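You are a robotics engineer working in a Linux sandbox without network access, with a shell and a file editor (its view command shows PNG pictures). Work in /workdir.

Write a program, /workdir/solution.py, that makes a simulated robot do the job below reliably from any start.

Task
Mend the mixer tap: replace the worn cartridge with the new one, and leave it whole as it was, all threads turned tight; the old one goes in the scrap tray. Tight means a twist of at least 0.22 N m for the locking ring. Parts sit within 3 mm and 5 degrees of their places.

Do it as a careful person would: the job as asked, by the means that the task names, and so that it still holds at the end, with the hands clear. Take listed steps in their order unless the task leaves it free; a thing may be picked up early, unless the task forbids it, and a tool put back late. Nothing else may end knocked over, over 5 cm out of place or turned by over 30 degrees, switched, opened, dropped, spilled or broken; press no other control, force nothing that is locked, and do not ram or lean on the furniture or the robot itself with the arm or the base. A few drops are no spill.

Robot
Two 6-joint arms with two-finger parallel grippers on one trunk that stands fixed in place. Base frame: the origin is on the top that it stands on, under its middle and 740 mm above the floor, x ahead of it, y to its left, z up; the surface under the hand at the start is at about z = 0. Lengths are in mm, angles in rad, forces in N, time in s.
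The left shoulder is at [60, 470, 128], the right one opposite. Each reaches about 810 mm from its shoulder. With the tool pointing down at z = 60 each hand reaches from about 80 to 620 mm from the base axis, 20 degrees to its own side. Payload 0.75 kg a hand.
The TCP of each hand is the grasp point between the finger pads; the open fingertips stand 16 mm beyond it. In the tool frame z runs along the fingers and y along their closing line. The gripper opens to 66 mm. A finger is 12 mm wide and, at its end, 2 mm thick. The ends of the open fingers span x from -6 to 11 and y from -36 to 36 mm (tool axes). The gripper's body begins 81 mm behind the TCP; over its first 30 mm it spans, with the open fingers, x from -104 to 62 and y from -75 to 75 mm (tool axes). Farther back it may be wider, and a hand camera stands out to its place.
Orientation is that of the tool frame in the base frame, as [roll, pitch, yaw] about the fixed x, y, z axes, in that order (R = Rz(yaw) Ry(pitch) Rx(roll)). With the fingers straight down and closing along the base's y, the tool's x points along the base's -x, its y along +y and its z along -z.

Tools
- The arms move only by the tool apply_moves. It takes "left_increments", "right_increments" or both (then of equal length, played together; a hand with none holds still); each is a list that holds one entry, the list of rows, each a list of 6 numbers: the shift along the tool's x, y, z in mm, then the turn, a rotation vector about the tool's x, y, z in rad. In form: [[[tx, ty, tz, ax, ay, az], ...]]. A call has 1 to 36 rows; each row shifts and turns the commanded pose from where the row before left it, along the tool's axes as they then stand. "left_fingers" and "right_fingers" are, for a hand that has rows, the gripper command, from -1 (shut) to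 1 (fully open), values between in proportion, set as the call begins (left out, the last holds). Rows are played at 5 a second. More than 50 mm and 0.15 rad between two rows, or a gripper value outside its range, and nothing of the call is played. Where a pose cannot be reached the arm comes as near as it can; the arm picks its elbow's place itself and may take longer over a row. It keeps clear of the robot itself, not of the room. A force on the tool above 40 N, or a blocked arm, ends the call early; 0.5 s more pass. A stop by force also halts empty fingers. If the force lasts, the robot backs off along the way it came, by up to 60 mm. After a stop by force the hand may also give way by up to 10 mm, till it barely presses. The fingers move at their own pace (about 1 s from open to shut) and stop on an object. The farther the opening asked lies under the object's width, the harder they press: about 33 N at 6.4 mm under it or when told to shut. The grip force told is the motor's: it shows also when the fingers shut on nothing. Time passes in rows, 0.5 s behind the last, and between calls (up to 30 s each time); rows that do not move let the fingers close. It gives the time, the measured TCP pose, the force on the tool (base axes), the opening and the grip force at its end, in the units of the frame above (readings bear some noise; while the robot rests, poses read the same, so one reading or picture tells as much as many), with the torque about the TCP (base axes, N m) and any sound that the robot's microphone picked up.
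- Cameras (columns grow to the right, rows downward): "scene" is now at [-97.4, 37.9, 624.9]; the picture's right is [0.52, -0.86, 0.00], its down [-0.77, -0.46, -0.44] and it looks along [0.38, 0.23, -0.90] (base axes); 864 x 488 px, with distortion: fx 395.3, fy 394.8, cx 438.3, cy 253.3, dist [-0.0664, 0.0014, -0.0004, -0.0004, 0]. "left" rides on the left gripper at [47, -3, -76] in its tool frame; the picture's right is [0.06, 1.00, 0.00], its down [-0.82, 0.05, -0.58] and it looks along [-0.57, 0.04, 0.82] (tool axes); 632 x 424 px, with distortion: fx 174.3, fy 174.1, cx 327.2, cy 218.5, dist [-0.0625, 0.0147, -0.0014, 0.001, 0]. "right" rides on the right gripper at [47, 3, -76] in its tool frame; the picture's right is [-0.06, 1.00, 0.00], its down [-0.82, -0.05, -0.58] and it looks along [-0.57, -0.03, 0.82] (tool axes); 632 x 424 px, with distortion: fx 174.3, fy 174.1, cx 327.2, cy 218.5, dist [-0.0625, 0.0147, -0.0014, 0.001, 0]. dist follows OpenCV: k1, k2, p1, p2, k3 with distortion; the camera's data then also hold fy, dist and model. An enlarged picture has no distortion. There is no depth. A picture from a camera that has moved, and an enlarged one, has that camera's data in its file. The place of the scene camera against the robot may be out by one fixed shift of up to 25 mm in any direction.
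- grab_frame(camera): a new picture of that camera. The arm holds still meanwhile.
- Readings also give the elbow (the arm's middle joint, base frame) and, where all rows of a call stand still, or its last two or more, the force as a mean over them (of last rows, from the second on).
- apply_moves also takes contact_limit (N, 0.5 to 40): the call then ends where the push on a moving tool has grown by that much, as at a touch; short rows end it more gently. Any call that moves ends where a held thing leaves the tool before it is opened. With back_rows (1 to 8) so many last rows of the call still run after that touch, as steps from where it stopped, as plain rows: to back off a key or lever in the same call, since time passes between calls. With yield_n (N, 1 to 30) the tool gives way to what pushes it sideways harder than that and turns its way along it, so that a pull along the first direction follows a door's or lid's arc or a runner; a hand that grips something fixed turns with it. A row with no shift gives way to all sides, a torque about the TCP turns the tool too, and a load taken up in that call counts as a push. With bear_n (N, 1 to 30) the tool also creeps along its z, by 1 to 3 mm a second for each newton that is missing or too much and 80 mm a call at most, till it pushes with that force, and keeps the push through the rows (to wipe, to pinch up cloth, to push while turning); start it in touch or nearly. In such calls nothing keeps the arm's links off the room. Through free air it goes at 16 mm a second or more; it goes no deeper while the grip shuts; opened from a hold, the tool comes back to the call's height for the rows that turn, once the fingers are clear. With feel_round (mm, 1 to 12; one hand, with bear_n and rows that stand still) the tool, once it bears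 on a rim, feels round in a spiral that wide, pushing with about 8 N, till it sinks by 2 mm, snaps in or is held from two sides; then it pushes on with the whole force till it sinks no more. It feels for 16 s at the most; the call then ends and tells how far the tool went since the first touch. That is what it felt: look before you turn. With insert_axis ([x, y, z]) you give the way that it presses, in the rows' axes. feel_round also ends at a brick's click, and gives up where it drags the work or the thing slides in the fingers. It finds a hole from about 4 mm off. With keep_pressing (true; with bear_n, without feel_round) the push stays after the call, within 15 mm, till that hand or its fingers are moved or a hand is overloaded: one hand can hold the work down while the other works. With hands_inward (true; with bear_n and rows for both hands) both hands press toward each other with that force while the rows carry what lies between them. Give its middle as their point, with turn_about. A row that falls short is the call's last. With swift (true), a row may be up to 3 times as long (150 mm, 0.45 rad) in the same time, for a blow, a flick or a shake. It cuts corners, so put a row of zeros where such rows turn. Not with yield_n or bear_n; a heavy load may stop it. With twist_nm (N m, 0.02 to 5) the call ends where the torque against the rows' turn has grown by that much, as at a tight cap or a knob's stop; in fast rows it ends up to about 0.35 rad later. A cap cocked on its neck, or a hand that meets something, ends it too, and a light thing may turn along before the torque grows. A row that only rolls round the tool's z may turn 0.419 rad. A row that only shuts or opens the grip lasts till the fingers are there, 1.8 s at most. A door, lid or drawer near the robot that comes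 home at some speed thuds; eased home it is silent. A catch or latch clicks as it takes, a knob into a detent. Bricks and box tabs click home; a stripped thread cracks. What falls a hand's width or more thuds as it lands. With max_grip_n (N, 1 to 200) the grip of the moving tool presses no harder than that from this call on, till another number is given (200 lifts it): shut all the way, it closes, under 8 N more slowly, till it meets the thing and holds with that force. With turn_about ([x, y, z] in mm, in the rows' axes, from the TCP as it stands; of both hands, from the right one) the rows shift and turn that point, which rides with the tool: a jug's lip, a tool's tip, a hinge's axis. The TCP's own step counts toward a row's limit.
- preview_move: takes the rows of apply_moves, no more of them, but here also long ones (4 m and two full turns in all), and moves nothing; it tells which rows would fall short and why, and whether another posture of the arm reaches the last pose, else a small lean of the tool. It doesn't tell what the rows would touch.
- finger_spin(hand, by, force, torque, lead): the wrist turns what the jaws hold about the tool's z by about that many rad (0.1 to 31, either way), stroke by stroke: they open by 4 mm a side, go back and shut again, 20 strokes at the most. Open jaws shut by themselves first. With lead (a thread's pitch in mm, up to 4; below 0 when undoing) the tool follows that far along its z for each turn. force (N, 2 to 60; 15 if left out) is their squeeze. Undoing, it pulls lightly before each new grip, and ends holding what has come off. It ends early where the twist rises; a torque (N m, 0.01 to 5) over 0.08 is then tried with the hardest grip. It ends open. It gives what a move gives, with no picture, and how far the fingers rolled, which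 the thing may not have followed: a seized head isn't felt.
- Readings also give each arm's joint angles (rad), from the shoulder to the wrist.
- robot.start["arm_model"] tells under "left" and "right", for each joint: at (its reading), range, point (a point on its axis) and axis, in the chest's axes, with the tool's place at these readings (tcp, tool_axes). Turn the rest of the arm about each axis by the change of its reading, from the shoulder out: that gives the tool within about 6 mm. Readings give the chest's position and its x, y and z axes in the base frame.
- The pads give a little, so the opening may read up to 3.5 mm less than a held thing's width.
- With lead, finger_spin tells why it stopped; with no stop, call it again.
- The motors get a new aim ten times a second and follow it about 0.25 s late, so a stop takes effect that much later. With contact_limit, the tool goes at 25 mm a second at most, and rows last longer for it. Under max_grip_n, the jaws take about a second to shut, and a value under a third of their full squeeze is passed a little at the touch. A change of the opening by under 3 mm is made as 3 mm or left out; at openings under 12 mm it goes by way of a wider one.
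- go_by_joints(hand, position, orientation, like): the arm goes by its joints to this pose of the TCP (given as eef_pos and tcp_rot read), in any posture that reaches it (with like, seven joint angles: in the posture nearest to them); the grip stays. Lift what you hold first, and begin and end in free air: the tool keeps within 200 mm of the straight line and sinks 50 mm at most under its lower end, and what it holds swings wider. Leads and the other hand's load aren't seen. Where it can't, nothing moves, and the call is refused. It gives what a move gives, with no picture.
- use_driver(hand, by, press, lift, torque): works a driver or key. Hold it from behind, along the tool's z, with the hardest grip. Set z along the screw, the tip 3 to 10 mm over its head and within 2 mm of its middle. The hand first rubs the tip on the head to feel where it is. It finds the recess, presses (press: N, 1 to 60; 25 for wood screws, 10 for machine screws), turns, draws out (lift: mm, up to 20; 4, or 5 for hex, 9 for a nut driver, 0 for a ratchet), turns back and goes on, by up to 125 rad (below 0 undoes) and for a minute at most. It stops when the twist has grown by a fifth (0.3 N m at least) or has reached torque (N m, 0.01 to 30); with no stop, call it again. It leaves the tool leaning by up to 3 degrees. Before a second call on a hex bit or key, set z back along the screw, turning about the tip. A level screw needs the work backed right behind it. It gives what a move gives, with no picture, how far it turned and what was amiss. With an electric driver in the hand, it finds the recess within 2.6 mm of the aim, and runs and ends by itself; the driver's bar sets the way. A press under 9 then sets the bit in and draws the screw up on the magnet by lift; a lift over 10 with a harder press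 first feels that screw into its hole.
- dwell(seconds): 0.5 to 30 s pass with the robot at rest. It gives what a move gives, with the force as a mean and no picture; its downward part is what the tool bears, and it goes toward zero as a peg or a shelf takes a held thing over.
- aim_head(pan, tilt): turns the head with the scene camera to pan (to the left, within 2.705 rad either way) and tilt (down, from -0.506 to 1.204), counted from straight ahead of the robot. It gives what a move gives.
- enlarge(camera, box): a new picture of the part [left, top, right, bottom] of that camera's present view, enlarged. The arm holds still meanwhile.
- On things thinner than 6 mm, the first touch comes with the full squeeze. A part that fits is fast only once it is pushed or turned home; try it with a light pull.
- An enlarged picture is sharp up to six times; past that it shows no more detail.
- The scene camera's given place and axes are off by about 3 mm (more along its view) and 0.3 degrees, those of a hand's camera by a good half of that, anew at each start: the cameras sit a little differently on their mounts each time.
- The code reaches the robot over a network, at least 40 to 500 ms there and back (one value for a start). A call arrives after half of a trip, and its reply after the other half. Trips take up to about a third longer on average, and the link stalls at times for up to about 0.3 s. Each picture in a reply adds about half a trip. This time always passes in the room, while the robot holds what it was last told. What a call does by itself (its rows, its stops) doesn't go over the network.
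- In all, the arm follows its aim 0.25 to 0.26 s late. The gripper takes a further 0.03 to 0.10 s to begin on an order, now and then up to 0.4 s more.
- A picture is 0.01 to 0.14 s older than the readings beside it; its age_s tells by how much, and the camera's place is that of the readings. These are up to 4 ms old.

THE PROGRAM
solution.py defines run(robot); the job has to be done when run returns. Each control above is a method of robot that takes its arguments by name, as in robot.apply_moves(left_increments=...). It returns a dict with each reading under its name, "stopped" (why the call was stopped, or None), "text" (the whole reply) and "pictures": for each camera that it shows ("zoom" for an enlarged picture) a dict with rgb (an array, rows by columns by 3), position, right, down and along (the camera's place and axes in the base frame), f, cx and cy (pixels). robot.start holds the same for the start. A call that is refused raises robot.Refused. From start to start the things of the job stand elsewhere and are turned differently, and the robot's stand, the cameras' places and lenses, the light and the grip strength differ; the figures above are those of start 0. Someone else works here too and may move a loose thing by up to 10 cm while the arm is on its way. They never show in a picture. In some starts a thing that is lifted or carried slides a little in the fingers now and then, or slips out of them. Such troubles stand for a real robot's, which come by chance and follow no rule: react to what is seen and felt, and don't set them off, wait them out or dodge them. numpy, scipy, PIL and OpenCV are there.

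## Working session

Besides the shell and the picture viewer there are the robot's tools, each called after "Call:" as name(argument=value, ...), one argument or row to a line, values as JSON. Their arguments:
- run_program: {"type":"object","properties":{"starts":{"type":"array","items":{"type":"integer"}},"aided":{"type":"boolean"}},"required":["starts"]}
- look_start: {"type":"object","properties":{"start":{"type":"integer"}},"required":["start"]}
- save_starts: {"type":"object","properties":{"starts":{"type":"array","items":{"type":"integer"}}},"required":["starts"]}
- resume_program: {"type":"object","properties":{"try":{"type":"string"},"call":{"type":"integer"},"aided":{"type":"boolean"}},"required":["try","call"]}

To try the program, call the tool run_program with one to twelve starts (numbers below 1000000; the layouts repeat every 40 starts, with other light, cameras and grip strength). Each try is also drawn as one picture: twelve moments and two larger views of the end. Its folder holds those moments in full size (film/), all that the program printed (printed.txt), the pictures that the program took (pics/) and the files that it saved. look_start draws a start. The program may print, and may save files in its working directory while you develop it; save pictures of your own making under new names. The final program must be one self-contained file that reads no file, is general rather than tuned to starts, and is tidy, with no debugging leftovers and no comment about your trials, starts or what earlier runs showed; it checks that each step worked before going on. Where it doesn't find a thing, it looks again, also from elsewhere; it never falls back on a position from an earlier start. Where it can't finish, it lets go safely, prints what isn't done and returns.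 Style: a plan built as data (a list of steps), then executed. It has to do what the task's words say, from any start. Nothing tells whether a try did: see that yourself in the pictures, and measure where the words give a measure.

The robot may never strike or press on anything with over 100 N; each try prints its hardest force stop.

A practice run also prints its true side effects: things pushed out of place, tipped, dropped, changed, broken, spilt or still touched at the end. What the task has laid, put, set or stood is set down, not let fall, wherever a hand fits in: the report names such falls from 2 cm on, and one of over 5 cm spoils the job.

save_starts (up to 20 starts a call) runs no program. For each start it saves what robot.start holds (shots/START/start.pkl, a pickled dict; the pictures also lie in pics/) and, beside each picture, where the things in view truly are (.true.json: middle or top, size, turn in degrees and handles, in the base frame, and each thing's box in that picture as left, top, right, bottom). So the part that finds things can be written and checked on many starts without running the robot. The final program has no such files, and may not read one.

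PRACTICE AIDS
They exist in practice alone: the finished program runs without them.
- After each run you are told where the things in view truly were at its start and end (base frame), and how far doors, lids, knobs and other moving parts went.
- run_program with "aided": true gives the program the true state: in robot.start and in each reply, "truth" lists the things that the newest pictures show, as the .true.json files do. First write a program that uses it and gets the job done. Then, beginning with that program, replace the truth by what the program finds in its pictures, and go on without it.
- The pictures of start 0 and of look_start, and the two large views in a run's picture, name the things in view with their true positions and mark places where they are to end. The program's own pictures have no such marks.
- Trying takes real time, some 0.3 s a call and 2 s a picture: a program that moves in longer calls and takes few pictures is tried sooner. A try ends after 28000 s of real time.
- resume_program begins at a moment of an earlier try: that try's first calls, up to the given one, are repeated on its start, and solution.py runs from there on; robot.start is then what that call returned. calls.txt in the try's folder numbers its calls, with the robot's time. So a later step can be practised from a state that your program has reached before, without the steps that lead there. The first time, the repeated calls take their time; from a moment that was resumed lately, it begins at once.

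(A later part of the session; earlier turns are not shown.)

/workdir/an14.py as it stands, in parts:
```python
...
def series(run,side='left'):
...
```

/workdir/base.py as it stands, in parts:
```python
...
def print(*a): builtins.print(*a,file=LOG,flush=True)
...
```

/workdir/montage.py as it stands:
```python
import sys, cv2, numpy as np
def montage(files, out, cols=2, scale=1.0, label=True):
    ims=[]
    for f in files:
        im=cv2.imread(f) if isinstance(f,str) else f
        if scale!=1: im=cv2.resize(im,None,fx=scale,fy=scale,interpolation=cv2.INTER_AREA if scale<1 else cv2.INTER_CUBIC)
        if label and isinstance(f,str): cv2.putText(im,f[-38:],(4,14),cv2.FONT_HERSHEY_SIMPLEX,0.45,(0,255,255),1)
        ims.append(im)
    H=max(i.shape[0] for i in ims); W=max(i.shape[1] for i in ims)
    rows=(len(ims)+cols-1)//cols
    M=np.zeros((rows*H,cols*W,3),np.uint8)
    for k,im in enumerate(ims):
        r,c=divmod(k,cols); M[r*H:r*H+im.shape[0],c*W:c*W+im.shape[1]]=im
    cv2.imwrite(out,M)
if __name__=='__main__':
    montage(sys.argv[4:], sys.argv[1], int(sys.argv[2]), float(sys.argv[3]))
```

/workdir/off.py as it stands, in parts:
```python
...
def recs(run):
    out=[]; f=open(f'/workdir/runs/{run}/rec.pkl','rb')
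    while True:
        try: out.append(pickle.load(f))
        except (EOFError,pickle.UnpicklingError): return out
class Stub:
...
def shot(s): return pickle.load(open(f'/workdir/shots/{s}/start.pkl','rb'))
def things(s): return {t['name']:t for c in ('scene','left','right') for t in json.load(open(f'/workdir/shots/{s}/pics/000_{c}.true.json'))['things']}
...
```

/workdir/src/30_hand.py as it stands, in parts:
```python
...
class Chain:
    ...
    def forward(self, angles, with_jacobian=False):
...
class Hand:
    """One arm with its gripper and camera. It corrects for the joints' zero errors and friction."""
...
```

```bash
cd /workdir && ls runs; ls runs/014_start0 runs/014_start0/pics | head -60; cat runs/014_start0/log.txt | cut -c1-190 | head -150
```

```text
002_start0
003_start0
004_start1
005_start1
006_start10
007_start1
008_start1
009_start1
010_start1
011_start1
012_start1
013_start0
013_start1
013_start12
013_start4
014_start0
014_start10
014_start11
014_start4
runs/014_start0:
calls.txt
film
film.png
log.txt
pics
printed.txt
rec.pkl
solution.py
views.pkl

runs/014_start0/pics:
000_left.json
000_left.png
000_right.json
000_right.png
000_scene.json
000_scene.png
002_scene.json
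002_scene.png
003_zoom.json
003_zoom.png
005_zoom.json
005_zoom.png
006_zoom.json
006_zoom.png
008_left.json
008_left.png
011_zoom.json
011_zoom.png
014_zoom.json
014_zoom.png
017_zoom.json
017_zoom.png
043_zoom.json
043_zoom.png
133_zoom.json
133_zoom.png
   2        picture survey
   3        picture survey
   4    6.3 l calibrate/travel/follow                      p   -0.5    1.7  262.8 tilt 5.7 q6 0.00 F -4.9  8.2  -4.7 tw-0.04 wu   4 w 66.0  
   5        picture calibrate
   6        picture calibrate
   8   12.9 l calibrate/travel/follow                      p  -15.7   19.8  232.8 tilt 0.6 q6-2.10 F  0.6  0.8  -4.1 tw 0.02 wu   2 w 66.0  
   9        picture calibrate
  10   19.0 l calibrate/travel/follow                      p  -20.0  -17.5  240.9 tilt 3.7 q6 0.04 F -7.9 15.6  -7.2 tw 0.04 wu   1 w 66.0  
  11        picture calibrate
  12   26.1 l calibrate/travel/follow                      p   15.8    0.3  246.2 tilt 4.5 q6 2.06 F -5.3  6.2  -1.7 tw-0.03 wu  -1 w 66.0  
  13        picture calibrate
CAL dq [-0.09  0.4  -0.05 -1.91  2.08] mount [-0.08  0.14  0.67] [-0.32  0.13  0.09] lift 6.8 tap [326.67  20.4 ] 90.5 agree [97.   86.   94.   42.    0.41  0.25  0.15  0.27]
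  14   29.7 l remove_lever/grip_on_tap/fingers             p   -1.3  -23.0  237.5 tilt 3.1 q6 2.06 F  1.7 -3.0   1.1 tw-0.01 wu  -2 w 66.0  
  15   31.9 l remove_lever/grip_on_tap/travel/follow       p   -0.5   -1.7  220.6 tilt 0.4 q6 2.57 F 15.2-25.0   9.8 tw 0.05 wu  -4 w 66.0  
  16   32.7 l remove_lever/grip_on_tap/settle/nudge        p    1.1    0.8  221.1 tilt 0.1 q6 2.58 F 15.4-24.9  10.6 tw-0.00 wu  -5 w 66.0  
  17   33.4 l remove_lever/grip_on_tap/settle/nudge        p   -0.6    0.5  220.4 tilt 0.7 q6 2.58 F 15.8-25.4  11.2 tw 0.04 wu  -4 w 66.0  
  18   34.2 l remove_lever/grip_on_tap/settle/nudge        p    0.4   -0.5  219.5 tilt 0.3 q6 2.58 F-13.8 22.0 -11.3 tw-0.01 wu   1 w 66.0  
  19   35.0 l remove_lever/grip_on_tap/lower/nudge         p    0.4   -0.7  214.4 tilt 0.2 q6 2.58 F 14.9-24.4  10.3 tw 0.00 wu   1 w 66.0  
  20   35.7 l remove_lever/grip_on_tap/lower/nudge         p    0.1    1.3  211.0 tilt 0.1 q6 2.58 F 15.1-25.5   9.5 tw 0.07 wu   0 w 66.0  
  21   36.5 l remove_lever/grip_on_tap/lower/nudge         p   -0.6    1.2  206.6 tilt 0.1 q6 2.58 F 14.5-24.7  10.5 tw 0.04 wu   1 w 66.0  
  22   37.3 l remove_lever/grip_on_tap/lower/nudge         p    0.7   -0.5  203.3 tilt 0.1 q6 2.58 F 15.0-24.7   9.2 tw 0.04 wu  -1 w 66.0  
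  23   38.0 l remove_lever/grip_on_tap/lower/nudge         p   -0.1    0.4  199.1 tilt 0.3 q6 2.58 F 14.7-23.0   8.2 tw 0.01 wu   1 w 66.0  
  24   38.8 l remove_lever/grip_on_tap/lower/nudge         p    0.0   -0.1  195.7 tilt 0.2 q6 2.58 F  2.1 -4.1   7.1 tw 0.02 wu   1 w 66.0  
  25   39.6 l remove_lever/grip_on_tap/lower/nudge         p   -0.2    0.4  191.0 tilt 0.2 q6 2.58 F 14.1-21.0   6.0 tw-0.00 wu   4 w 66.0  
  26   40.4 l remove_lever/grip_on_tap/lower/nudge         p   -0.0    0.7  188.5 tilt 0.1 q6 2.58 F 13.8-24.9   8.0 tw-0.00 wu   8 w 66.0  
  27   41.1 l remove_lever/grip_on_tap/lower/nudge         p    0.2    0.7  183.7 tilt 0.3 q6 2.57 F 13.2-22.6   6.6 tw-0.03 wu   1 w 66.0  
  28   41.9 l remove_lever/grip_on_tap/lower/nudge         p    1.1    0.2  178.6 tilt 0.2 q6 2.58 F  2.0 -4.5   5.3 tw 0.02 wu  -1 w 66.0  
  29   42.7 l remove_lever/grip_on_tap/settle/nudge        p   -0.7    0.2  176.1 tilt 0.4 q6 2.58 F  3.0 -5.1   5.9 tw-0.08 wu   4 w 66.0  
  30   43.5 l remove_lever/grip_on_tap/settle/nudge        p    0.4    0.0  176.8 tilt 0.3 q6 2.58 F-11.5 19.9  -7.9 tw-0.02 wu   4 w 66.0  
  31   44.4 l remove_lever/grip_on_tap/settle/nudge        p    0.0    0.5  178.5 tilt 0.4 q6 2.57 F -4.4  7.8  -1.9 tw 0.05 wu   1 w 66.0  
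  32   45.2 l remove_lever/grip_on_tap/settle/nudge        p    0.4    0.0  178.8 tilt 0.1 q6 2.58 F 13.1-23.3   7.3 tw-0.00 wu  -2 w 66.0  
  33   46.8 l remove_lever/grip_on_tap/close_on/fingers    p    0.6    0.5  179.5 tilt 0.3 q6 2.58 F 12.9-22.7   6.7 tw-0.02 wu  -1 w 42.9  
  34   50.0 l remove_lever/draw_out/move/follow            p    0.5    0.6  214.3 tilt 0.1 q6 2.58 F-13.6 22.8 -11.9 tw-0.01 wu   1 w 42.9  heard: pop
  35        picture remove_lever/in_hand
HELD lever true - model [ 0.04  1.04 -3.75] yaw 0.2 tilt 2
  36   54.5 l move_lever/park/set_down/carry/travel/follow p  160.0  133.4   39.4 tilt 0.2 q6 2.40 F -0.3 -1.2   4.1 tw 0.01 wu   3 w 42.9  
  37   55.3 l remove_lever/park/set_down/settle/nudge      p  160.5  130.8   33.3 tilt 0.3 q6 2.39 F -3.3 10.8   1.5 tw-0.00 wu   1 w 42.9  
  38   56.1 l remove_lever/park/set_down/settle/nudge      p  160.5  130.5   35.1 tilt 0.3 q6 2.40 F  0.1  1.3 -10.1 tw 0.01 wu   3 w 42.9  
  39   57.0 l remove_lever/park/set_down/lower/nudge       p  160.4  129.5   35.2 tilt 0.5 q6 2.40 F  5.1-13.4  -3.2 tw-0.01 wu   3 w 42.9  
  40   57.7 l remove_lever/park/set_down/lower/nudge       p  159.2  129.4   34.9 tilt 0.5 q6 2.40 F  1.1 -0.5   2.5 tw 0.04 wu   8 w 42.9  
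  41   58.5 l remove_lever/park/set_down/lower/nudge       p  160.0  131.3   32.7 tilt 0.2 q6 2.40 F  0.7 -3.5   3.9 tw-0.03 wu  12 w 42.9  
  42   59.3 l remove_lever/park/set_down/lower/nudge       p  160.3  130.9   30.7 tilt 0.2 q6 2.40 F -0.3 -3.5   4.0 tw-0.02 wu  15 w 42.9  
  43   60.0 l remove_lever/park/set_down/lower/nudge       p  160.0  131.7   29.1 tilt 0.1 q6 2.39 F  3.6 -1.6   9.5 tw-0.06 wu  16 w 42.9  
  44   60.8 l remove_lever/park/set_down/lower/nudge       p  159.8  131.2   29.0 tilt 0.3 q6 2.39 F  1.6  0.9  11.7 tw 0.03 wu   8 w 42.9  
  45   61.6 l remove_lever/park/set_down/lower/nudge       p  159.4  130.4   27.4 tilt 0.3 q6 2.40 F -0.3  4.1  12.0 tw 0.03 wu  10 w 43.1  
  46   62.3 l remove_lever/park/set_down/lower/nudge       p  159.7  129.9   26.1 tilt 0.7 q6 2.39 F -1.1 -1.0  15.6 tw-0.01 wu   9 w 42.9  
  47   63.1 l remove_lever/park/set_down/press             p  160.0  129.9   26.1 tilt 0.6 q6 2.40 F -1.4  4.2  -2.8 tw-0.05 wu  12 w 42.9  
  48   64.7 l remove_lever/park/set_down/let_go/fingers    p  159.9  129.9   26.1 tilt 0.6 q6 2.40 F  0.3 -0.9  -0.5 tw 0.05 wu  12 w 64.0  
  49   67.1 l emove_lever/park/set_down/let_go/move/follow p  161.3  129.3   75.5 tilt 0.7 q6 2.40 F  0.6  1.7  -9.1 tw-0.01 wu  16 w 64.0  
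  50   68.2 l remove_ring/grip_on_tap/fingers              p  161.1  129.1   75.8 tilt 0.7 q6 2.40 F -0.2 -1.9   1.4 tw 0.01 wu  13 w 64.0  
  52   79.5 l remove_ring/grip_on_tap/travel/follow        p   -0.2    0.6  173.9 tilt 0.3 q6-2.71 F 13.3-22.3   6.2 tw-0.06 wu  -1 w 64.0  
  53   80.4 l remove_ring/grip_on_tap/settle/nudge         p   -0.6   -0.2  174.2 tilt 0.4 q6-2.70 F 14.2-24.0   6.3 tw 0.03 wu   1 w 64.0  
  54   81.2 l remove_ring/grip_on_tap/lower/nudge          p    0.6   -0.9  170.6 tilt 0.1 q6-2.70 F  0.2 -1.9   4.4 tw 0.01 wu   4 w 64.0  
  55   81.9 l remove_ring/grip_on_tap/lower/nudge          p    0.5   -1.1  166.8 tilt 0.0 q6-2.71 F 13.2-21.5   5.0 tw-0.06 wu  -2 w 64.0  
  56   82.7 l remove_ring/grip_on_tap/lower/nudge          p    0.4   -0.1  161.7 tilt 0.1 q6-2.70 F 13.8-21.9   5.7 tw 0.03 wu  -2 w 64.0  
  57   83.5 l remove_ring/grip_on_tap/lower/nudge          p   -0.2    0.3  159.7 tilt 0.1 q6-2.70 F 12.4-20.5   6.0 tw 0.02 wu  -0 w 64.0  
  58   84.2 l remove_ring/grip_on_tap/lower/nudge          p   -0.1   -0.6  154.5 tilt 0.0 q6-2.70 F 12.6-21.0   4.6 tw 0.05 wu   1 w 64.0  
  59   85.0 l remove_ring/grip_on_tap/lower/nudge          p    0.8    0.7  149.3 tilt 0.0 q6-2.70 F 13.7-21.6   4.3 tw 0.03 wu   2 w 64.0  
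  60   85.8 l remove_ring/grip_on_tap/settle/nudge         p   -0.4    1.0  149.3 tilt 0.3 q6-2.70 F 10.1-16.8   3.5 tw-0.01 wu   4 w 64.0  
  61   86.5 l remove_ring/grip_on_tap/settle/nudge         p   -0.1    0.6  149.5 tilt 0.2 q6-2.70 F  6.8-10.2   0.1 tw 0.02 wu   2 w 64.0  
  62   87.4 l remove_ring/grip_on_tap/settle/nudge         p    0.2   -0.3  149.8 tilt 0.4 q6-2.70 F  9.6-15.4   2.0 tw 0.03 wu   2 w 64.0  
  63   89.1 l remove_ring/grip_on_tap/close_on/fingers     p   -0.1   -0.2  149.9 tilt 0.6 q6-2.70 F  6.6-11.4  -0.3 tw-0.01 wu   4 w 51.5  
  64   91.2 l remove_ring/roll                             p    1.1    0.5  150.5 tilt 0.5 q6-0.91 F  4.8 -6.5   5.4 tw 0.09 wu  -9 w 51.5  
  65   93.4 l remove_ring/roll                             p    0.4    1.8  151.0 tilt 0.5 q6 0.88 F -0.6 -2.0  -0.2 tw 0.07 wu -12 w 51.5  
  66   95.6 l remove_ring/roll                             p   -0.7    0.6  151.6 tilt 0.6 q6 2.66 F -1.2  4.6  -2.5 tw 0.06 wu -14 w 51.5  
  67   96.3 l remove_ring/press                            p   -0.8    0.6  151.6 tilt 0.6 q6 2.67 F-12.0 19.5  -8.3 tw-0.04 wu   6 w 51.5  
  68   97.1 l remove_ring/press                            p   -0.8    0.6  151.6 tilt 0.6 q6 2.67 F-10.0 18.5  -7.6 tw-0.05 wu   1 w 51.5  
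  69   97.9 l remove_ring/take_new_hold/press              p   -0.7    0.6  151.6 tilt 0.6 q6 2.67 F -3.5  6.4   0.5 tw-0.02 wu   1 w 51.5  
  70   99.2 l remove_ring/take_new_hold/fingers            p   -1.0    0.8  151.5 tilt 0.5 q6 2.67 F  4.6 -7.8   4.2 tw 0.00 wu   1 w 66.0  
  71  102.8 l remove_ring/take_new_hold/roll               p   -1.1    0.8  151.6 tilt 0.6 q6-2.69 F -2.2  2.0  -2.5 tw-0.01 wu   9 w 66.0  
  72  103.6 l remove_ring/take_new_hold/settle/nudge       p   -0.5    0.5  151.7 tilt 0.2 q6-2.71 F -3.7  7.0  -0.7 tw-0.03 wu   2 w 66.0  
  73  104.3 l remove_ring/take_new_hold/settle/nudge       p    0.6    0.4  150.5 tilt 0.3 q6-2.70 F-11.3 18.1  -6.5 tw-0.00 wu  -1 w 66.0  
  74  105.2 l remove_ring/take_new_hold/settle/nudge       p   -0.6   -0.5  150.0 tilt 0.2 q6-2.70 F -4.9  5.8   0.7 tw 0.01 wu   0 w 66.0  
  75  106.0 l remove_ring/take_new_hold/settle/nudge       p   -0.2   -1.0  150.0 tilt 0.1 q6-2.70 F -6.0  8.1  -2.9 tw-0.02 wu   2 w 66.0  
  76  106.8 l remove_ring/take_new_hold/settle/nudge       p    1.0   -0.1  149.7 tilt 0.4 q6-2.70 F-11.4 19.3  -6.2 tw-0.00 wu   2 w 66.0  
  77  107.5 l remove_ring/take_new_hold/settle/nudge       p   -1.9    1.1  152.8 tilt 0.6 q6-2.70 F  6.4-11.2  -0.1 tw-0.03 wu   2 w 66.0  
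  78  108.3 l remove_ring/take_new_hold/settle/nudge       p   -0.9    0.4  152.5 tilt 0.3 q6-2.70 F -4.8  8.4  -2.3 tw 0.01 wu   3 w 66.0  
  79  109.8 l remove_ring/take_new_hold/close_on/fingers   p   -0.3   -0.7  152.5 tilt 0.3 q6-2.70 F -8.3 13.1  -0.1 tw 0.01 wu   2 w 52.4  
  80  111.9 l remove_ring/roll                             p    1.8    0.3  153.0 tilt 0.6 q6-0.91 F -7.9 11.4  -1.9 tw 0.06 wu -11 w 52.1  
  81  114.1 l remove_ring/roll                             p   -0.0    2.9  153.6 tilt 0.8 q6 0.88 F  2.0 -5.8   1.4 tw 0.08 wu  -9 w 51.9  
  82  116.2 l remove_ring/roll                             p   -2.0    0.4  154.6 tilt 0.3 q6 2.67 F  5.9 -8.2  -2.1 tw 0.05 wu  -9 w 51.9  
  83  117.0 l remove_ring/press                            p   -2.1    0.3  154.6 tilt 0.7 q6 2.67 F-10.8 17.8 -11.1 tw-0.07 wu   8 w 51.9  
  84  117.8 l remove_ring/press                            p   -2.2    0.3  154.6 tilt 1.1 q6 2.67 F-11.1 19.5 -10.3 tw 0.02 wu   1 w 51.7  
  85  118.5 l remove_ring/take_new_hold/press              p   -2.2    0.3  154.6 tilt 1.1 q6 2.67 F  3.2 -6.9   1.5 tw 0.00 wu   0 w 51.7  
  86  119.9 l remove_ring/take_new_hold/fingers            p   -2.3    0.5  154.5 tilt 1.1 q6 2.68 F  2.9 -5.1   2.7 tw-0.00 wu   1 w 65.8  
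  87  123.3 l remove_ring/take_new_hold/roll               p   -1.7    0.3  155.6 tilt 1.2 q6-2.69 F  7.5-13.2   5.4 tw 0.02 wu  14 w 65.8  
  88  124.2 l remove_ring/take_new_hold/settle/nudge       p    1.5    1.4  153.1 tilt 0.3 q6-2.71 F 11.6-21.0   4.6 tw-0.03 wu   2 w 65.8  
  89  124.9 l remove_ring/take_new_hold/settle/nudge       p   -0.0    0.7  152.7 tilt 0.0 q6-2.70 F-11.3 17.9  -5.3 tw 0.03 wu  -1 w 65.8  
  90  125.7 l remove_ring/take_new_hold/settle/nudge       p   -0.3   -0.9  152.2 tilt 0.1 q6-2.70 F-10.9 18.5  -5.3 tw-0.02 wu   0 w 65.8  
  91  126.5 l remove_ring/take_new_hold/settle/nudge       p   -1.0   -0.3  152.3 tilt 0.3 q6-2.70 F -5.9  8.5  -2.7 tw 0.03 wu   8 w 65.8  
  92  127.3 l remove_ring/take_new_hold/settle/nudge       p    0.4   -0.6  152.3 tilt 0.3 q6-2.71 F -5.2  9.3  -2.2 tw 0.00 wu   2 w 65.8  
  93  128.8 l remove_ring/take_new_hold/close_on/fingers   p    0.6    1.4  152.0 tilt 0.6 q6-2.71 F -6.7  9.6  -0.6 tw-0.06 wu   2 w 52.8  
  94  131.0 l remove_ring/roll                             p   -0.6    0.8  153.1 tilt 0.7 q6-0.92 F-11.1 19.4 -15.3 tw 0.07 wu -10 w 52.8  
  95  133.1 l remove_ring/roll                             p    0.0   -0.2  153.6 tilt 0.9 q6 0.87 F-13.1 23.8 -13.6 tw 0.01 wu -13 w 52.8  
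  96  135.3 l remove_ring/roll                             p    0.4    0.6  154.5 tilt 1.5 q6 2.65 F-14.4 23.2 -12.7 tw 0.04 wu -14 w 52.8  
  97  136.1 l remove_ring/press                            p    0.4    0.6  154.4 tilt 1.9 q6 2.66 F-14.5 22.6 -10.2 tw-0.03 wu   5 w 52.8  
  98  136.8 l remove_ring/press                            p    0.3    0.6  154.5 tilt 2.2 q6 2.66 F-14.0 22.1 -10.8 tw-0.01 wu   1 w 52.8  
  99  137.7 l remove_ring/take_new_hold/press              p    0.3    0.6  154.5 tilt 2.5 q6 2.66 F  0.8 -1.6   0.7 tw 0.01 wu  -1 w 52.8  
 100  139.1 l remove_ring/take_new_hold/fingers            p    0.2    0.7  154.5 tilt 2.4 q6 2.66 F  3.2 -5.1   2.9 tw-0.01 wu  -1 w 66.0  
 101  142.4 l remove_ring/take_new_hold/roll               p   -0.2    0.1  154.7 tilt 2.2 q6-2.69 F  6.4-11.2   3.6 tw-0.01 wu  13 w 66.0  
 102  143.4 l remove_ring/take_new_hold/settle/nudge       p    0.3   -0.6  154.9 tilt 0.1 q6-2.71 F 13.2-21.0   4.3 tw-0.05 wu   2 w 66.0  
 103  144.9 l remove_ring/take_new_hold/close_on/fingers   p   -0.1    0.2  155.2 tilt 0.3 q6-2.71 F  7.7-13.0   0.8 tw 0.00 wu  -1 w 52.8  
 104  147.0 l remove_ring/roll                             p    0.8    0.2  155.7 tilt 0.2 q6-0.93 F -5.1  6.6  -0.8 tw 0.05 wu -13 w 52.8  
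 105  149.2 l remove_ring/roll                             p    0.3    0.8  157.0 tilt 0.4 q6 0.86 F -6.3 10.3  -0.5 tw 0.02 wu -13 w 52.8  
 106  151.3 l remove_ring/roll                             p   -0.3    0.6  162.3 tilt 0.1 q6 2.65 F -6.3 10.5  -4.6 tw 0.01 wu -11 w 52.8  
 107  152.1 l remove_ring/press                            p   -0.1    0.5  165.4 tilt 0.1 q6 2.65 F-11.8 19.7  -7.5 tw 0.00 wu  -1 w 52.8  
 108  152.9 l remove_ring/press                            p   -0.7    0.4  167.8 tilt 0.2 q6 2.65 F-13.2 20.8  -8.8 tw-0.03 wu  -0 w 52.8  
 109  155.7 l remove_ring/move/follow                      p   -0.8    0.4  208.2 tilt 0.2 q6 2.65 F-13.7 22.5 -12.0 tw 0.00 wu   0 w 52.8  
 110        picture remove_ring/in_hand
HELD locking ring true - model [ 0.51  0.75 -0.75] yaw 139.1 tilt 1
 111  161.0 l emove_ring/park/set_down/carry/travel/follow p   62.2  210.0   36.1 tilt 0.3 q6 2.40 F -1.1 -1.5   6.3 tw-0.07 wu  -0 w 51.7  
 112  161.8 l remove_ring/park/set_down/settle/nudge       p   61.4  210.0   31.2 tilt 0.3 q6 2.40 F  0.5 -2.6   6.1 tw-0.02 wu   3 w 51.7  
 113  162.6 l remove_ring/park/set_down/lower/nudge        p   60.2  209.8   28.9 tilt 0.2 q6 2.41 F  1.0 -0.8   6.4 tw 0.01 wu  12 w 51.7  
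 114  163.3 l remove_ring/park/set_down/lower/nudge        p   60.6  209.8   27.1 tilt 0.2 q6 2.39 F -1.8 -1.4   5.3 tw 0.04 wu   5 w 51.7  
 115  164.1 l remove_ring/park/set_down/lower/nudge        p   60.8  210.7   24.2 tilt 0.3 q6 2.40 F  1.3 -2.5   4.8 tw-0.03 wu   3 w 51.7  
 116  164.9 l remove_ring/park/set_down/lower/nudge        p   59.7  209.6   22.9 tilt 0.0 q6 2.39 F -0.6 13.1   4.9 tw 0.09 wu  -5 w 51.7  
 117  165.7 l remove_ring/park/set_down/lower/nudge        p   59.7  209.4   22.8 tilt 0.0 q6 2.39 F  1.5 -0.6  21.6 tw 0.24 wu -16 w 51.7  
 118  166.4 l remove_ring/park/set_down/press              p   59.8  209.7   22.9 tilt 0.1 q6 2.39 F  0.2  1.3  -2.4 tw-0.05 wu   4 w 51.7  
 119  167.8 l remove_ring/park/set_down/let_go/fingers     p   59.9  209.6   22.9 tilt 0.1 q6 2.39 F -0.2  0.5  -0.7 tw-0.03 wu   4 w 65.8  
 120  169.6 l remove_ring/park/set_down/let_go/move/follow p   59.8  210.6   53.6 tilt 0.5 q6 2.40 F  1.2  0.2  -8.6 tw 0.00 wu   3 w 65.8  
 121  170.8 l scrap_worn/grip_on_tap/fingers               p   59.5  210.2   54.1 tilt 0.3 q6 2.39 F -0.5  0.5  -9.0 tw 0.04 wu  -4 w 27.7  
 122  177.9 l scrap_worn/grip_on_tap/travel/follow         p   -5.7    3.8  202.5 tilt 0.4 q6-0.56 F 14.9-25.6   8.8 tw-0.03 wu  -3 w 27.7  
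 123  178.7 l scrap_worn/grip_on_tap/settle/nudge          p   -4.1    2.3  203.4 tilt 0.5 q6-0.56 F 14.0-25.5   8.9 tw 0.04 wu  -3 w 27.7  
 124  179.5 l scrap_worn/grip_on_tap/settle/nudge          p   -3.8    0.5  203.6 tilt 0.0 q6-0.56 F-11.7 19.5  -8.3 tw 0.05 wu  -1 w 27.7  
 125  180.2 l scrap_worn/grip_on_tap/lower/nudge           p   -3.4   -0.8  198.7 tilt 0.2 q6-0.56 F 15.2-25.0   8.5 tw-0.03 wu  -1 w 27.7  
 126  181.0 l scrap_worn/grip_on_tap/lower/nudge           p   -3.3   -0.4  194.8 tilt 0.2 q6-0.56 F 15.2-24.8   7.8 tw-0.00 wu  -1 w 27.7  
 127  181.8 l scrap_worn/grip_on_tap/lower/nudge           p   -3.7    0.8  191.6 tilt 0.3 q6-0.56 F 15.2-25.0   8.3 tw 0.03 wu   2 w 27.7  
 128  182.6 l scrap_worn/grip_on_tap/lower/nudge           p   -4.2    0.2  185.1 tilt 0.2 q6-0.56 F -3.0  5.9  -0.4 tw-0.02 wu   5 w 27.7  
 129  183.3 l scrap_worn/grip_on_tap/lower/nudge           p   -2.9   -1.4  181.8 tilt 0.2 q6-0.56 F 12.9-24.3   7.3 tw 0.01 wu   5 w 27.7  
 130  184.1 l scrap_worn/grip_on_tap/lower/nudge           p   -2.3   -0.8  180.8 tilt 0.1 q6-0.57 F 14.1-23.9   7.6 tw 0.02 wu  -1 w 27.7  
 131  184.9 l scrap_worn/grip_on_tap/settle/nudge          p   -4.2    1.4  181.1 tilt 0.3 q6-0.56 F  6.6-10.4   0.9 tw 0.03 wu  -2 w 27.7  
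 132  185.7 l scrap_worn/grip_on_tap/settle/nudge          p   -5.0   -0.7  182.8 tilt 0.6 q6-0.56 F-12.2 19.9  -8.7 tw-0.02 wu  -5 w 27.7  
 133  186.4 l scrap_worn/grip_on_tap/settle/nudge          p   -2.1    0.0  177.4 tilt 0.9 q6-0.57 F  5.0 -7.1   5.8 tw 0.06 wu -10 w 27.7  
 134  187.2 l scrap_worn/grip_on_tap/settle/nudge          p   -3.8    0.8  177.4 tilt 0.5 q6-0.55 F  9.7-15.6   2.1 tw 0.01 wu  -3 w 27.7  
 135  188.0 l scrap_worn/grip_on_tap/settle/nudge          p   -4.0   -0.0  181.5 tilt 0.4 q6-0.56 F  8.6-14.8   1.0 tw-0.02 wu  -1 w 27.7  
 136  188.7 l scrap_worn/grip_on_tap/settle/nudge          p   -3.5   -0.3  182.4 tilt 0.3 q6-0.56 F 13.8-23.8   6.2 tw 0.03 wu  -6 w 27.7  
 137  189.5 l scrap_worn/grip_on_tap/settle/nudge          p   -3.2   -1.2  181.0 tilt 0.2 q6-0.56 F-12.3 21.0  -9.3 tw 0.02 wu  -5 w 27.7  
 138  190.5 l scrap_worn/grip_on_tap/close_on/fingers      p   -3.5   -0.7  180.8 tilt 0.2 q6-0.56 F -7.3 12.0  -2.0 tw-0.01 wu  -5 w 20.5  
```

View /workdir/start0/pics/000_scene.png

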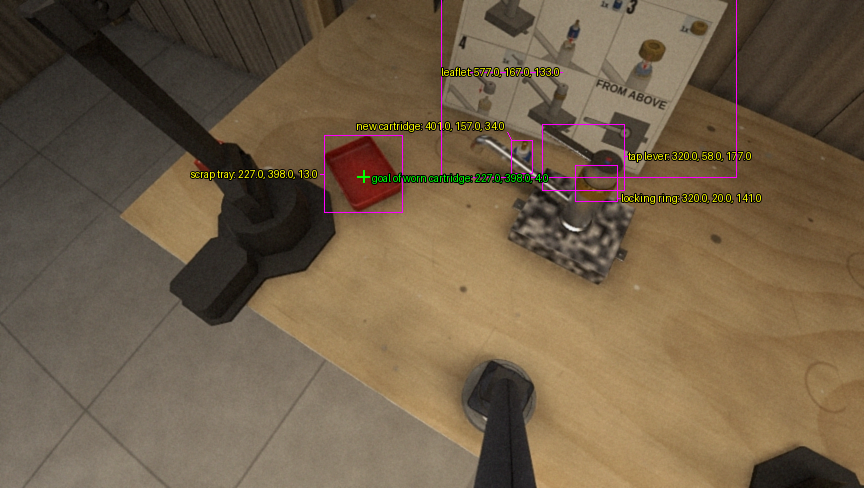

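```bash
cd /workdir && for s in 4 10 11; do echo == $s; cut -c1-200 runs/014_start$s/log.txt | tail -n 12; done; python3 - <<'E'
from off import *
D=recs('014_start4')
for name,kw,r,who in D[-2:]:
    print(name,who); print(r['text'][:1500])
print([ (t['name'],t) for t in things(0).values()])
E
```

```text
== 4
  31   55.1 l remove_lever/grip_on_tap/lower/nudge         p   -0.3   -0.9  187.3 tilt 0.2 q6 2.61 F  5.6-24.2   6.5 tw 0.03 wu   1 w 66.1  
  32   56.1 l remove_lever/grip_on_tap/lower/nudge         p    0.3   -0.5  182.4 tilt 0.1 q6 2.61 F  6.2-24.8   6.9 tw 0.01 wu  -0 w 66.1  
  33   57.2 l remove_lever/grip_on_tap/lower/nudge         p    0.7    0.6  179.5 tilt 0.1 q6 2.61 F  4.7-22.9   7.0 tw-0.01 wu   1 w 66.1  
  34   58.2 l remove_lever/grip_on_tap/settle/nudge        p    0.6    0.2  179.2 tilt 0.2 q6 2.61 F  5.6-22.6   7.6 tw 0.04 wu   1 w 66.1  
  35   59.3 l remove_lever/grip_on_tap/settle/nudge        p    0.7    0.3  179.4 tilt 0.2 q6 2.61 F  1.1 -2.7  -1.2 tw-0.01 wu   1 w 66.1  
  36   60.3 l remove_lever/grip_on_tap/settle/nudge        p   -1.0   -0.2  177.0 tilt 0.4 q6 2.61 F  5.8-24.7   6.1 tw 0.03 wu   1 w 66.1  
  37   61.5 l remove_lever/grip_on_tap/settle/nudge        p    1.3   -1.3  177.3 tilt 0.2 q6 2.61 F -4.6 21.1  -7.4 tw 0.00 wu   2 w 66.1  
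  38   62.6 l remove_lever/grip_on_tap/settle/nudge        p    0.4   -0.9  179.4 tilt 0.4 q6 2.61 F -4.0 21.2  -7.3 tw 0.04 wu   1 w 66.1  
  39   63.6 l remove_lever/grip_on_tap/settle/nudge        p    0.1    1.0  179.7 tilt 0.4 q6 2.61 F -2.6 18.5  -5.4 tw 0.00 wu   2 w 66.1  
  40   64.7 l remove_lever/grip_on_tap/settle/nudge        p   -1.9   -0.0  179.5 tilt 0.4 q6 2.61 F  1.7 -7.5   5.8 tw-0.00 wu   0 w 66.1  
  41   66.7 l remove_lever/grip_on_tap/close_on/fingers    p   -1.8    0.2  178.8 tilt 0.6 q6 2.61 F  0.7 -3.6   4.0 tw-0.04 wu   3 w 45.9  
  42   69.6 l remove_lever/draw_out/move/follow            p   -3.1    0.2  181.4 tilt 2.2 q6 2.62 F  3.1-11.1   6.1 tw 0.01 wu  -0 w 45.4 stopped in row 11 (left hand): the force on the tool passed i
== 10
  25   43.0 l remove_lever/grip_on_tap/lower/nudge         p    0.7    1.0  184.0 tilt 0.3 q6 2.79 F  7.1-19.3   5.5 tw 0.03 wu   5 w 65.9  
  26   44.0 l remove_lever/grip_on_tap/lower/nudge         p    0.5   -0.3  181.0 tilt 0.3 q6 2.79 F  6.3-19.9   5.8 tw-0.02 wu   1 w 65.9  
  27   44.9 l remove_lever/grip_on_tap/lower/nudge         p    0.6   -0.9  177.8 tilt 0.1 q6 2.80 F  1.3 -3.6   5.1 tw 0.03 wu  -0 w 65.9  
  28   45.9 l remove_lever/grip_on_tap/settle/nudge        p   -1.0   -1.2  175.9 tilt 0.2 q6 2.80 F  2.5 -6.8   5.9 tw-0.02 wu   2 w 65.9  
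  29   46.8 l remove_lever/grip_on_tap/settle/nudge        p   -0.0    1.5  178.9 tilt 0.4 q6 2.80 F -0.4  3.0  -7.6 tw 0.02 wu   4 w 65.9  
  30   47.8 l remove_lever/grip_on_tap/settle/nudge        p   -0.2    0.8  180.3 tilt 0.3 q6 2.80 F -0.8  3.6  -7.5 tw-0.00 wu   5 w 65.9  
  31   48.7 l remove_lever/grip_on_tap/settle/nudge        p   -0.5    0.3  180.9 tilt 0.4 q6 2.79 F  1.9 -6.4  -2.8 tw 0.02 wu   3 w 65.9  
  32   49.6 l remove_lever/grip_on_tap/settle/nudge        p    0.1    1.5  178.7 tilt 0.3 q6 2.79 F  7.0-20.3   5.5 tw-0.01 wu   1 w 65.9  
  33   50.6 l remove_lever/grip_on_tap/settle/nudge        p    1.0    0.4  178.5 tilt 0.4 q6 2.80 F -1.0  1.2  -4.2 tw-0.00 wu   0 w 65.9  
  34   51.6 l remove_lever/grip_on_tap/settle/nudge        p    0.5   -0.2  180.2 tilt 0.6 q6 2.80 F -3.5  7.3  -8.2 tw 0.02 wu   3 w 65.9  
  35   53.5 l remove_lever/grip_on_tap/close_on/fingers    p   -0.3    0.1  180.7 tilt 0.9 q6 2.80 F  3.1 -9.9   3.3 tw-0.01 wu   5 w 43.0  
  36   57.7 l remove_lever/draw_out/move/follow            p   -1.9   -0.1  213.3 tilt 0.3 q6 2.80 F  3.6 -7.7   5.1 tw 0.04 wu  -0 w  0.0 stopped in row 13 (left hand): the held thing left the tool; 
== 11
  23   45.8 l remove_lever/grip_on_tap/lower/nudge         p    0.6   -0.7  197.1 tilt 0.2 q6 2.61 F 13.1-23.8   7.8 tw 0.02 wu   2 w 66.0  
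  24   46.7 l remove_lever/grip_on_tap/lower/nudge         p    1.0   -0.1  193.0 tilt 0.2 q6 2.61 F 14.8-24.0   7.6 tw 0.01 wu   3 w 66.0  
  25   47.6 l remove_lever/grip_on_tap/lower/nudge         p   -0.4    1.5  188.6 tilt 0.5 q6 2.61 F 13.5-24.0   7.3 tw-0.05 wu   5 w 66.0  
  26   48.6 l remove_lever/grip_on_tap/lower/nudge         p    0.3   -0.2  185.3 tilt 0.3 q6 2.61 F 13.0-24.0   7.7 tw-0.03 wu   4 w 66.0  
  27   49.5 l remove_lever/grip_on_tap/lower/nudge         p    0.7   -0.9  181.1 tilt 0.3 q6 2.61 F 13.9-22.8   7.7 tw-0.02 wu   3 w 66.0  
  28   50.3 l remove_lever/grip_on_tap/lower/nudge         p   -0.6    0.6  178.7 tilt 0.2 q6 2.60 F 13.2-22.8   6.8 tw 0.04 wu   2 w 66.0  
  29   51.2 l remove_lever/grip_on_tap/settle/nudge        p    0.2   -0.7  179.1 tilt 0.5 q6 2.60 F  8.2-14.7   1.0 tw 0.02 wu   2 w 66.0  
  30   52.1 l remove_lever/grip_on_tap/settle/nudge        p   -0.4    0.1  182.0 tilt 0.4 q6 2.60 F  1.2 -4.5  -5.4 tw-0.01 wu   1 w 66.0  
  31   53.1 l remove_lever/grip_on_tap/settle/nudge        p    0.4   -0.2  176.9 tilt 0.3 q6 2.60 F  1.9 -3.9   5.1 tw 0.02 wu   1 w 66.0  
  32   54.0 l remove_lever/grip_on_tap/settle/nudge        p   -0.2   -0.4  178.7 tilt 0.3 q6 2.60 F-10.4 20.3  -8.3 tw 0.03 wu   2 w 66.0  
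  33   55.8 l remove_lever/grip_on_tap/close_on/fingers    p   -0.6   -0.6  178.5 tilt 0.1 q6 2.60 F  2.4 -2.9   6.1 tw-0.05 wu   2 w 43.0  
  34   57.9 l remove_lever/draw_out/move/follow            p   -1.1   -0.7  178.8 tilt 2.3 q6 2.61 F 10.1-18.3  14.2 tw-0.00 wu  -0 w 43.0 stopped in row 8 (left hand): the force on the tool passed it
apply_moves remove_lever/grip_on_tap/close_on/fingers
clock: 66.7
left_eef_pos: [175.4, -29.4, 178.2]
left_tcp_rot: [-3.102, 0.047, -1.888]
left_force: [-0.4, -1.0, 3.4]
left_mean force: [0.7, -3.59, 4.0]
left_torque: [0.09, -0.16, 0.04]
left_gripper_width: 45.9
left_gripper_force: 33.1
left_joint angles: [1.367, 0.6, 0.0, 0.85, -0.058, 1.71, 2.609]
left_elbow: [104.0, 256.1, 341.9]
right_eef_pos: [300.1, -470.2, 326.3]
right_tcp_rot: [-3.139, -0.011, -3.138]
right_force: [-0.6, 0.0, 0.1]
right_mean force: [-0.16, 0.08, 0.04]
right_torque: [-0.05, 0.03, 0.02]
right_gripper_width: 66.1
right_gripper_force: 0.0
right_joint angles: [0.0, -0.335, 0.0, 1.583, -0.002, 1.904, -0.003]
right_elbow: [17.8, -470.0, 431.1]
left joints allow a turn about the tool's z of: [5.585, -0.349]
chest position: [-0.1, 0.2, 127.9]
chest axes: [[1.0, 0.0, 0.0], [0.0, 1.0, 0.0], [0.0, 0.0, 1.0]]
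head pan, tilt: [0.099, 1.119]
apply_moves remove_lever/draw_out/move/follow
clock: 69.6
left_eef_pos: [175.2, -30.6, 181.0]
left_tcp_rot: [-3.121, 0.082, -1.88]
left_force: [3.1, -11.1, 6.1]
left_torque: [0.32, -0.02, 0.0]
left_gripper_width: 45.4
left_gripper_force: 31.8
left_joint angles: [1.368, 0.654, 0.0, 0.747, -0.059, 1.801, 2.616]
left_elbow: [105.9, 245.0, 329.9]
right_eef_pos: [300.1, -470.1, 326.2]
right_tcp_rot: [-3.139, -0.011, -3.138]
right_force: [-0.3, -0.3, 1.1]
right_torque: [0.0, -0.02, -0.01]
right_gripper_width: 66.1
right_gripper_force: 0.0
right_joint angles: [0.0, -0.335, 0.0, 1.583, -0.002, 1.904, -0.003]
right_elbow: [17.8, -470.0, 431.1]
left joints allow a turn about the tool's z of: [5.585, -0.349]
chest position: [-0.1, 0.2, 127.9]
chest axes: [[1.0, 0.0, 0.0], [0.0, 1.0, 0.0], [0.0, 0.0, 1.0]]
head pan, tilt: [0.099, 1.119]
heard: pop
stops so far: 1, the hardest at 40 N
stopped in row 11 (left hand): the force on the tool passed its limit at 40 N (the readings are from after the stop); the commanded pose is now the measured one
[('new cartridge', {'name': 'new cartridge', 'centre': [401.0, 157.0, 34.0], 'size': [35.0, 41.0, 68.0], 'yaw': 57.0, 'tilt': 0, 'foot_top_z': [0.0, 68.0], 'box': [594, 119, 677, 146]}), ('locking ring', {'name': 'locking ring', 'centre': [320.0, 20.0, 141.0], 'size': [52.0, 52.0, 24.0], 'yaw': -90.0, 'tilt': 0, 'foot_top_z': [129.0, 153.0], 'box': [659, 38, 808, 119]}), ('tap lever', {'name': 'tap lever', 'centre': [320.0, 58.0, 177.0], 'size': [121.0, 45.0, 45.0], 'yaw': -90.0, 'tilt': 0, 'foot_top_z': [155.0, 200.0], 'box': [715, 52, 803, 113]}), ('tray', {'name': 'tray', 'top': [227.0, 398.0, 4.0], 'size': [134.0, 94.0], 'yaw': -119.0}), ('scrap tray', {'name': 'scrap tray', 'centre': [227.0, 398.0, 13.0], 'size':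 [140.0, 100.0, 25.0], 'yaw': -119.0, 'tilt': 0, 'foot_top_z': [0.0, 25.0]}), ('leaflet', {'name': 'leaflet', 'centre': [577.0, 167.0, 133.0], 'size': [420.0, 193.0, 265.0], 'yaw': -85.0, 'tilt': 0, 'foot_top_z': [0.0, 265.0], 'box': [483, 135, 784, 319]})]
```

```bash
cd /workdir && python3 montage.py v/a.png 2 1.0 runs/014_start0/pics/043_zoom.png runs/014_start0/pics/133_zoom.png $(ls runs/014_start0/film/* | tail -2); ls runs/014_start0/film runs/014_start10/film
```

```text
runs/014_start0/film:
00_0s.png
01_13s.png
02_26s.png
03_43s.png
04_61s.png
05_76s.png
06_93s.png
07_105s.png
08_125s.png
09_151s.png
10_170s.png
11_190s.png

runs/014_start10/film:
00_0s.png
01_2s.png
02_8s.png
03_14s.png
04_21s.png
05_27s.png
06_34s.png
07_39s.png
08_45s.png
09_51s.png
10_58s.png
11_58s.png
```

View /workdir/v/a.png

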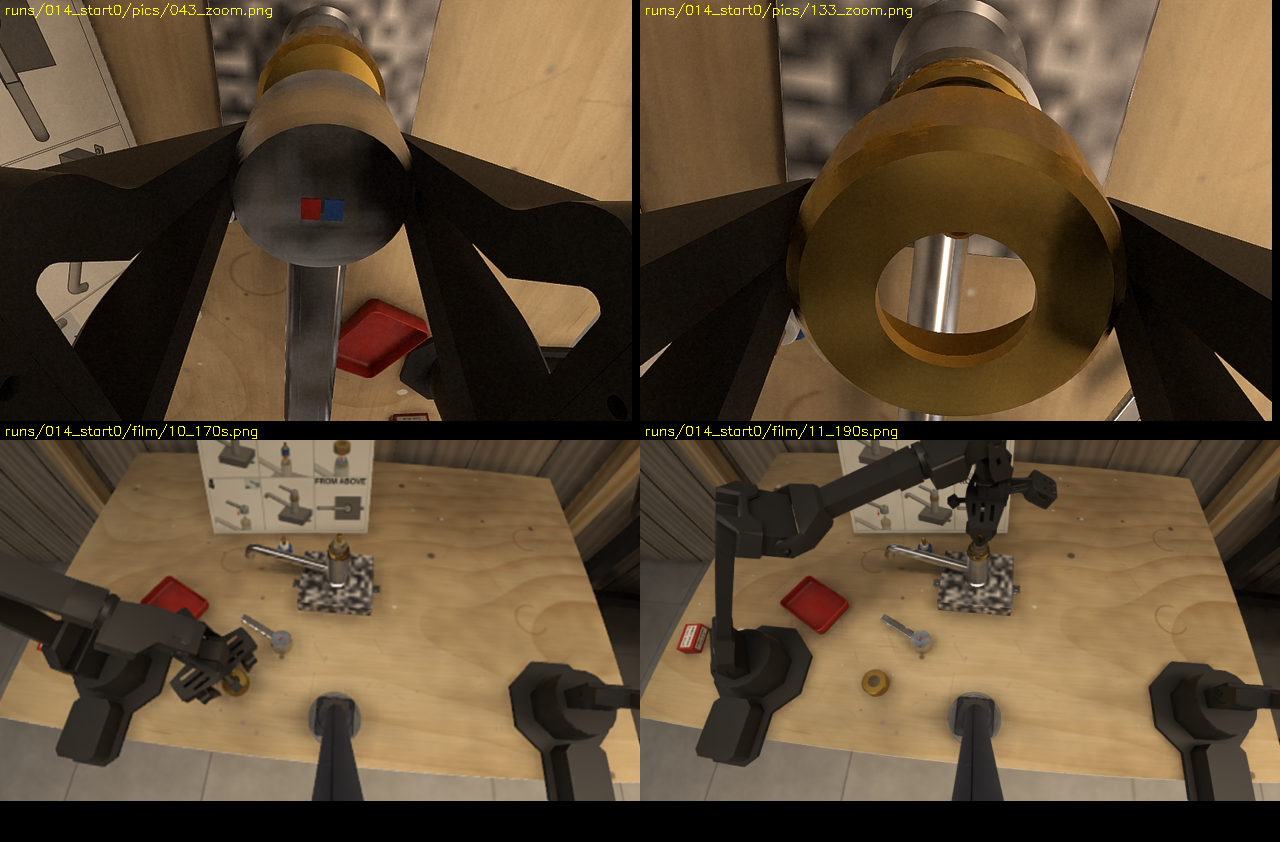

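```bash
cd /workdir && cat > an15.py <<'E'
from an14 import *
D=recs('014_start0'); st=D[0][2]; st['pictures']=shot(0)['pictures']; h=Hand(Stub(st),'left')
print(h.chain.points,h.chain.axes,h.chain.rest,h.chain.tool)
for run in ('014_start0','014_start4','014_start10','014_start11'):
    S=series(run); S=[s for s in S if 'roll' not in s['who'] and 'press' not in s['who'] and 'fingers' not in s['who'] and not ('set_down/lower' in s['who'])]
    lag=np.array([s['lag'] for s in S])*1000; r=np.array([s['r'] for s in S])
    for back in (0,100,150,200,230,260,300):
        T=[]
        for s in S:
            pose,J=h.chain.forward(s['q'],True); off=-pose[:3,2]*back
            Jw=J[:3]+np.cross(J[3:].T,off).T
            T.append(Jw.T@s['F'][:3]/1000)
        T=np.array(T); out=[]
        for j in range(3):
            A=np.column_stack([lag[:,j],np.ones(len(S)),(r-500)/100]); c=np.linalg.lstsq(A,T[:,j],rcond=None)[0]
            out.append('K %5.0f zero %5.1f res %.2f/%.2f'%(c[0]*1000,-c[1]/c[0],(T[:,j]-A@c).std(),T[:,j].std()))
        print(run,back,' | '.join(out))
E
python3 an15.py
```

```text
[[ 60.  470.1  80.1]
 [ 60.  470.1 128.1]
 [ 64.3 467.  433.9]
 [213.2 358.7 512.1]
 [287.6 304.6 551.1]
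 [286.9 305.2 446.4]] [[ 0.    0.   -1.  ]
 [ 0.59  0.81  0.  ]
 [ 0.59  0.81  0.  ]
 [-0.74  0.54 -0.39]
 [ 0.59  0.81  0.  ]
 [ 0.01 -0.01  1.  ]] [ 0.63 -0.18  1.35 -0.    1.98  0.63] [[ -1.    -0.    -0.01 286.3 ]
 [ -0.     1.     0.01 305.8 ]
 [  0.01   0.01  -1.   351.4 ]
 [  0.     0.     0.     1.  ]]
014_start0 0 K   -45 zero  -1.9 res 0.25/0.28 | K    55 zero -15.7 res 1.93/2.28 | K   -90 zero  -8.8 res 4.34/4.69
014_start0 100 K   -45 zero  -1.9 res 0.26/0.28 | K   -20 zero  -9.8 res 1.06/1.14 | K   -58 zero  -5.8 res 2.56/2.80
014_start0 150 K   -45 zero  -1.9 res 0.26/0.29 | K   -58 zero -12.6 res 0.85/1.48 | K   -42 zero  -2.6 res 1.71/1.90
014_start0 200 K   -45 zero  -1.9 res 0.26/0.29 | K   -95 zero -13.2 res 0.97/2.23 | K   -26 zero   4.8 res 1.00/1.12
014_start0 230 K   -45 zero  -1.9 res 0.26/0.29 | K  -118 zero -13.4 res 1.17/2.75 | K   -16 zero  16.5 res 0.80/0.86
014_start0 260 K   -45 zero  -1.9 res 0.26/0.29 | K  -140 zero -13.5 res 1.42/3.29 | K    -6 zero  66.2 res 0.95/0.95
014_start0 300 K   -46 zero  -1.9 res 0.26/0.29 | K  -171 zero -13.6 res 1.79/4.03 | K     7 zero -83.8 res 1.47/1.48
014_start4 0 K   -86 zero  -0.9 res 0.30/0.39 | K    60 zero -16.6 res 1.80/2.09 | K  -149 zero -15.6 res 3.82/4.27
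014_start4 100 K   -79 zero  -1.9 res 0.26/0.35 | K   -23 zero  -0.6 res 0.84/0.96 | K   -84 zero -13.0 res 2.27/2.50
014_start4 150 K   -75 zero  -2.5 res 0.26/0.34 | K   -64 zero  -8.1 res 0.51/1.29 | K   -52 zero  -9.3 res 1.52/1.65
014_start4 200 K   -72 zero  -3.1 res 0.25/0.33 | K  -105 zero  -9.7 res 0.61/2.01 | K   -19 zero   6.9 res 0.86/0.91
014_start4 230 K   -70 zero  -3.5 res 0.26/0.33 | K  -130 zero -10.2 res 0.83/2.50 | K    -0 zero 108406.4 res 0.65/0.69
014_start4 260 K   -67 zero  -4.0 res 0.26/0.33 | K  -155 zero -10.5 res 1.10/3.01 | K    19 zero -44.8 res 0.74/0.85
014_start4 300 K   -64 zero  -4.6 res 0.27/0.34 | K  -188 zero -10.8 res 1.49/3.71 | K    45 zero -30.0 res 1.20/1.40
014_start10 0 K   -92 zero  -2.8 res 0.25/0.30 | K     1 zero -1914.2 res 2.19/2.22 | K  -431 zero   1.3 res 2.33/4.14
014_start10 100 K   -93 zero  -2.7 res 0.24/0.29 | K   -53 zero  -2.1 res 1.11/1.34 | K  -290 zero   2.0 res 1.64/2.82
014_start10 150 K   -93 zero  -2.6 res 0.24/0.29 | K   -80 zero -10.3 res 0.60/1.27 | K  -220 zero   2.6 res 1.32/2.18
014_start10 200 K   -93 zero  -2.6 res 0.24/0.29 | K  -107 zero -14.3 res 0.31/1.54 | K  -149 zero   3.9 res 1.05/1.58
014_start10 230 K   -93 zero  -2.5 res 0.24/0.29 | K  -123 zero -15.9 res 0.48/1.80 | K  -107 zero   5.5 res 0.93/1.25
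014_start10 260 K   -93 zero  -2.5 res 0.24/0.29 | K  -139 zero -17.1 res 0.77/2.11 | K   -64 zero   9.1 res 0.85/0.99
014_start10 300 K   -94 zero  -2.5 res 0.24/0.29 | K  -160 zero -18.3 res 1.18/2.57 | K    -8 zero  76.9 res 0.84/0.84
014_start11 0 K  -136 zero  -1.2 res 0.27/0.39 | K    57 zero -13.4 res 1.78/1.95 | K    -5 zero -909.4 res 3.47/3.49
014_start11 100 K  -129 zero  -1.8 res 0.25/0.37 | K   -11 zero  99.5 res 1.01/1.06 | K    -7 zero -340.9 res 2.05/2.06
014_start11 150 K  -125 zero  -2.0 res 0.25/0.36 | K   -45 zero  27.6 res 0.94/1.18 | K    -8 zero -158.3 res 1.37/1.38
014_start11 200 K  -122 zero  -2.3 res 0.25/0.35 | K   -79 zero  17.7 res 1.16/1.65 | K    -9 zero -14.6 res 0.79/0.80
014_start11 230 K  -119 zero  -2.5 res 0.25/0.35 | K  -100 zero  15.0 res 1.39/2.01 | K    -9 zero  57.8 res 0.61/0.64
014_start11 260 K  -117 zero  -2.7 res 0.24/0.35 | K  -120 zero  13.3 res 1.65/2.40 | K   -10 zero 122.0 res 0.71/0.74
014_start11 300 K  -114 zero  -3.0 res 0.24/0.34 | K  -147 zero  11.7 res 2.03/2.94 | K   -11 zero 197.1 res 1.13/1.16
```

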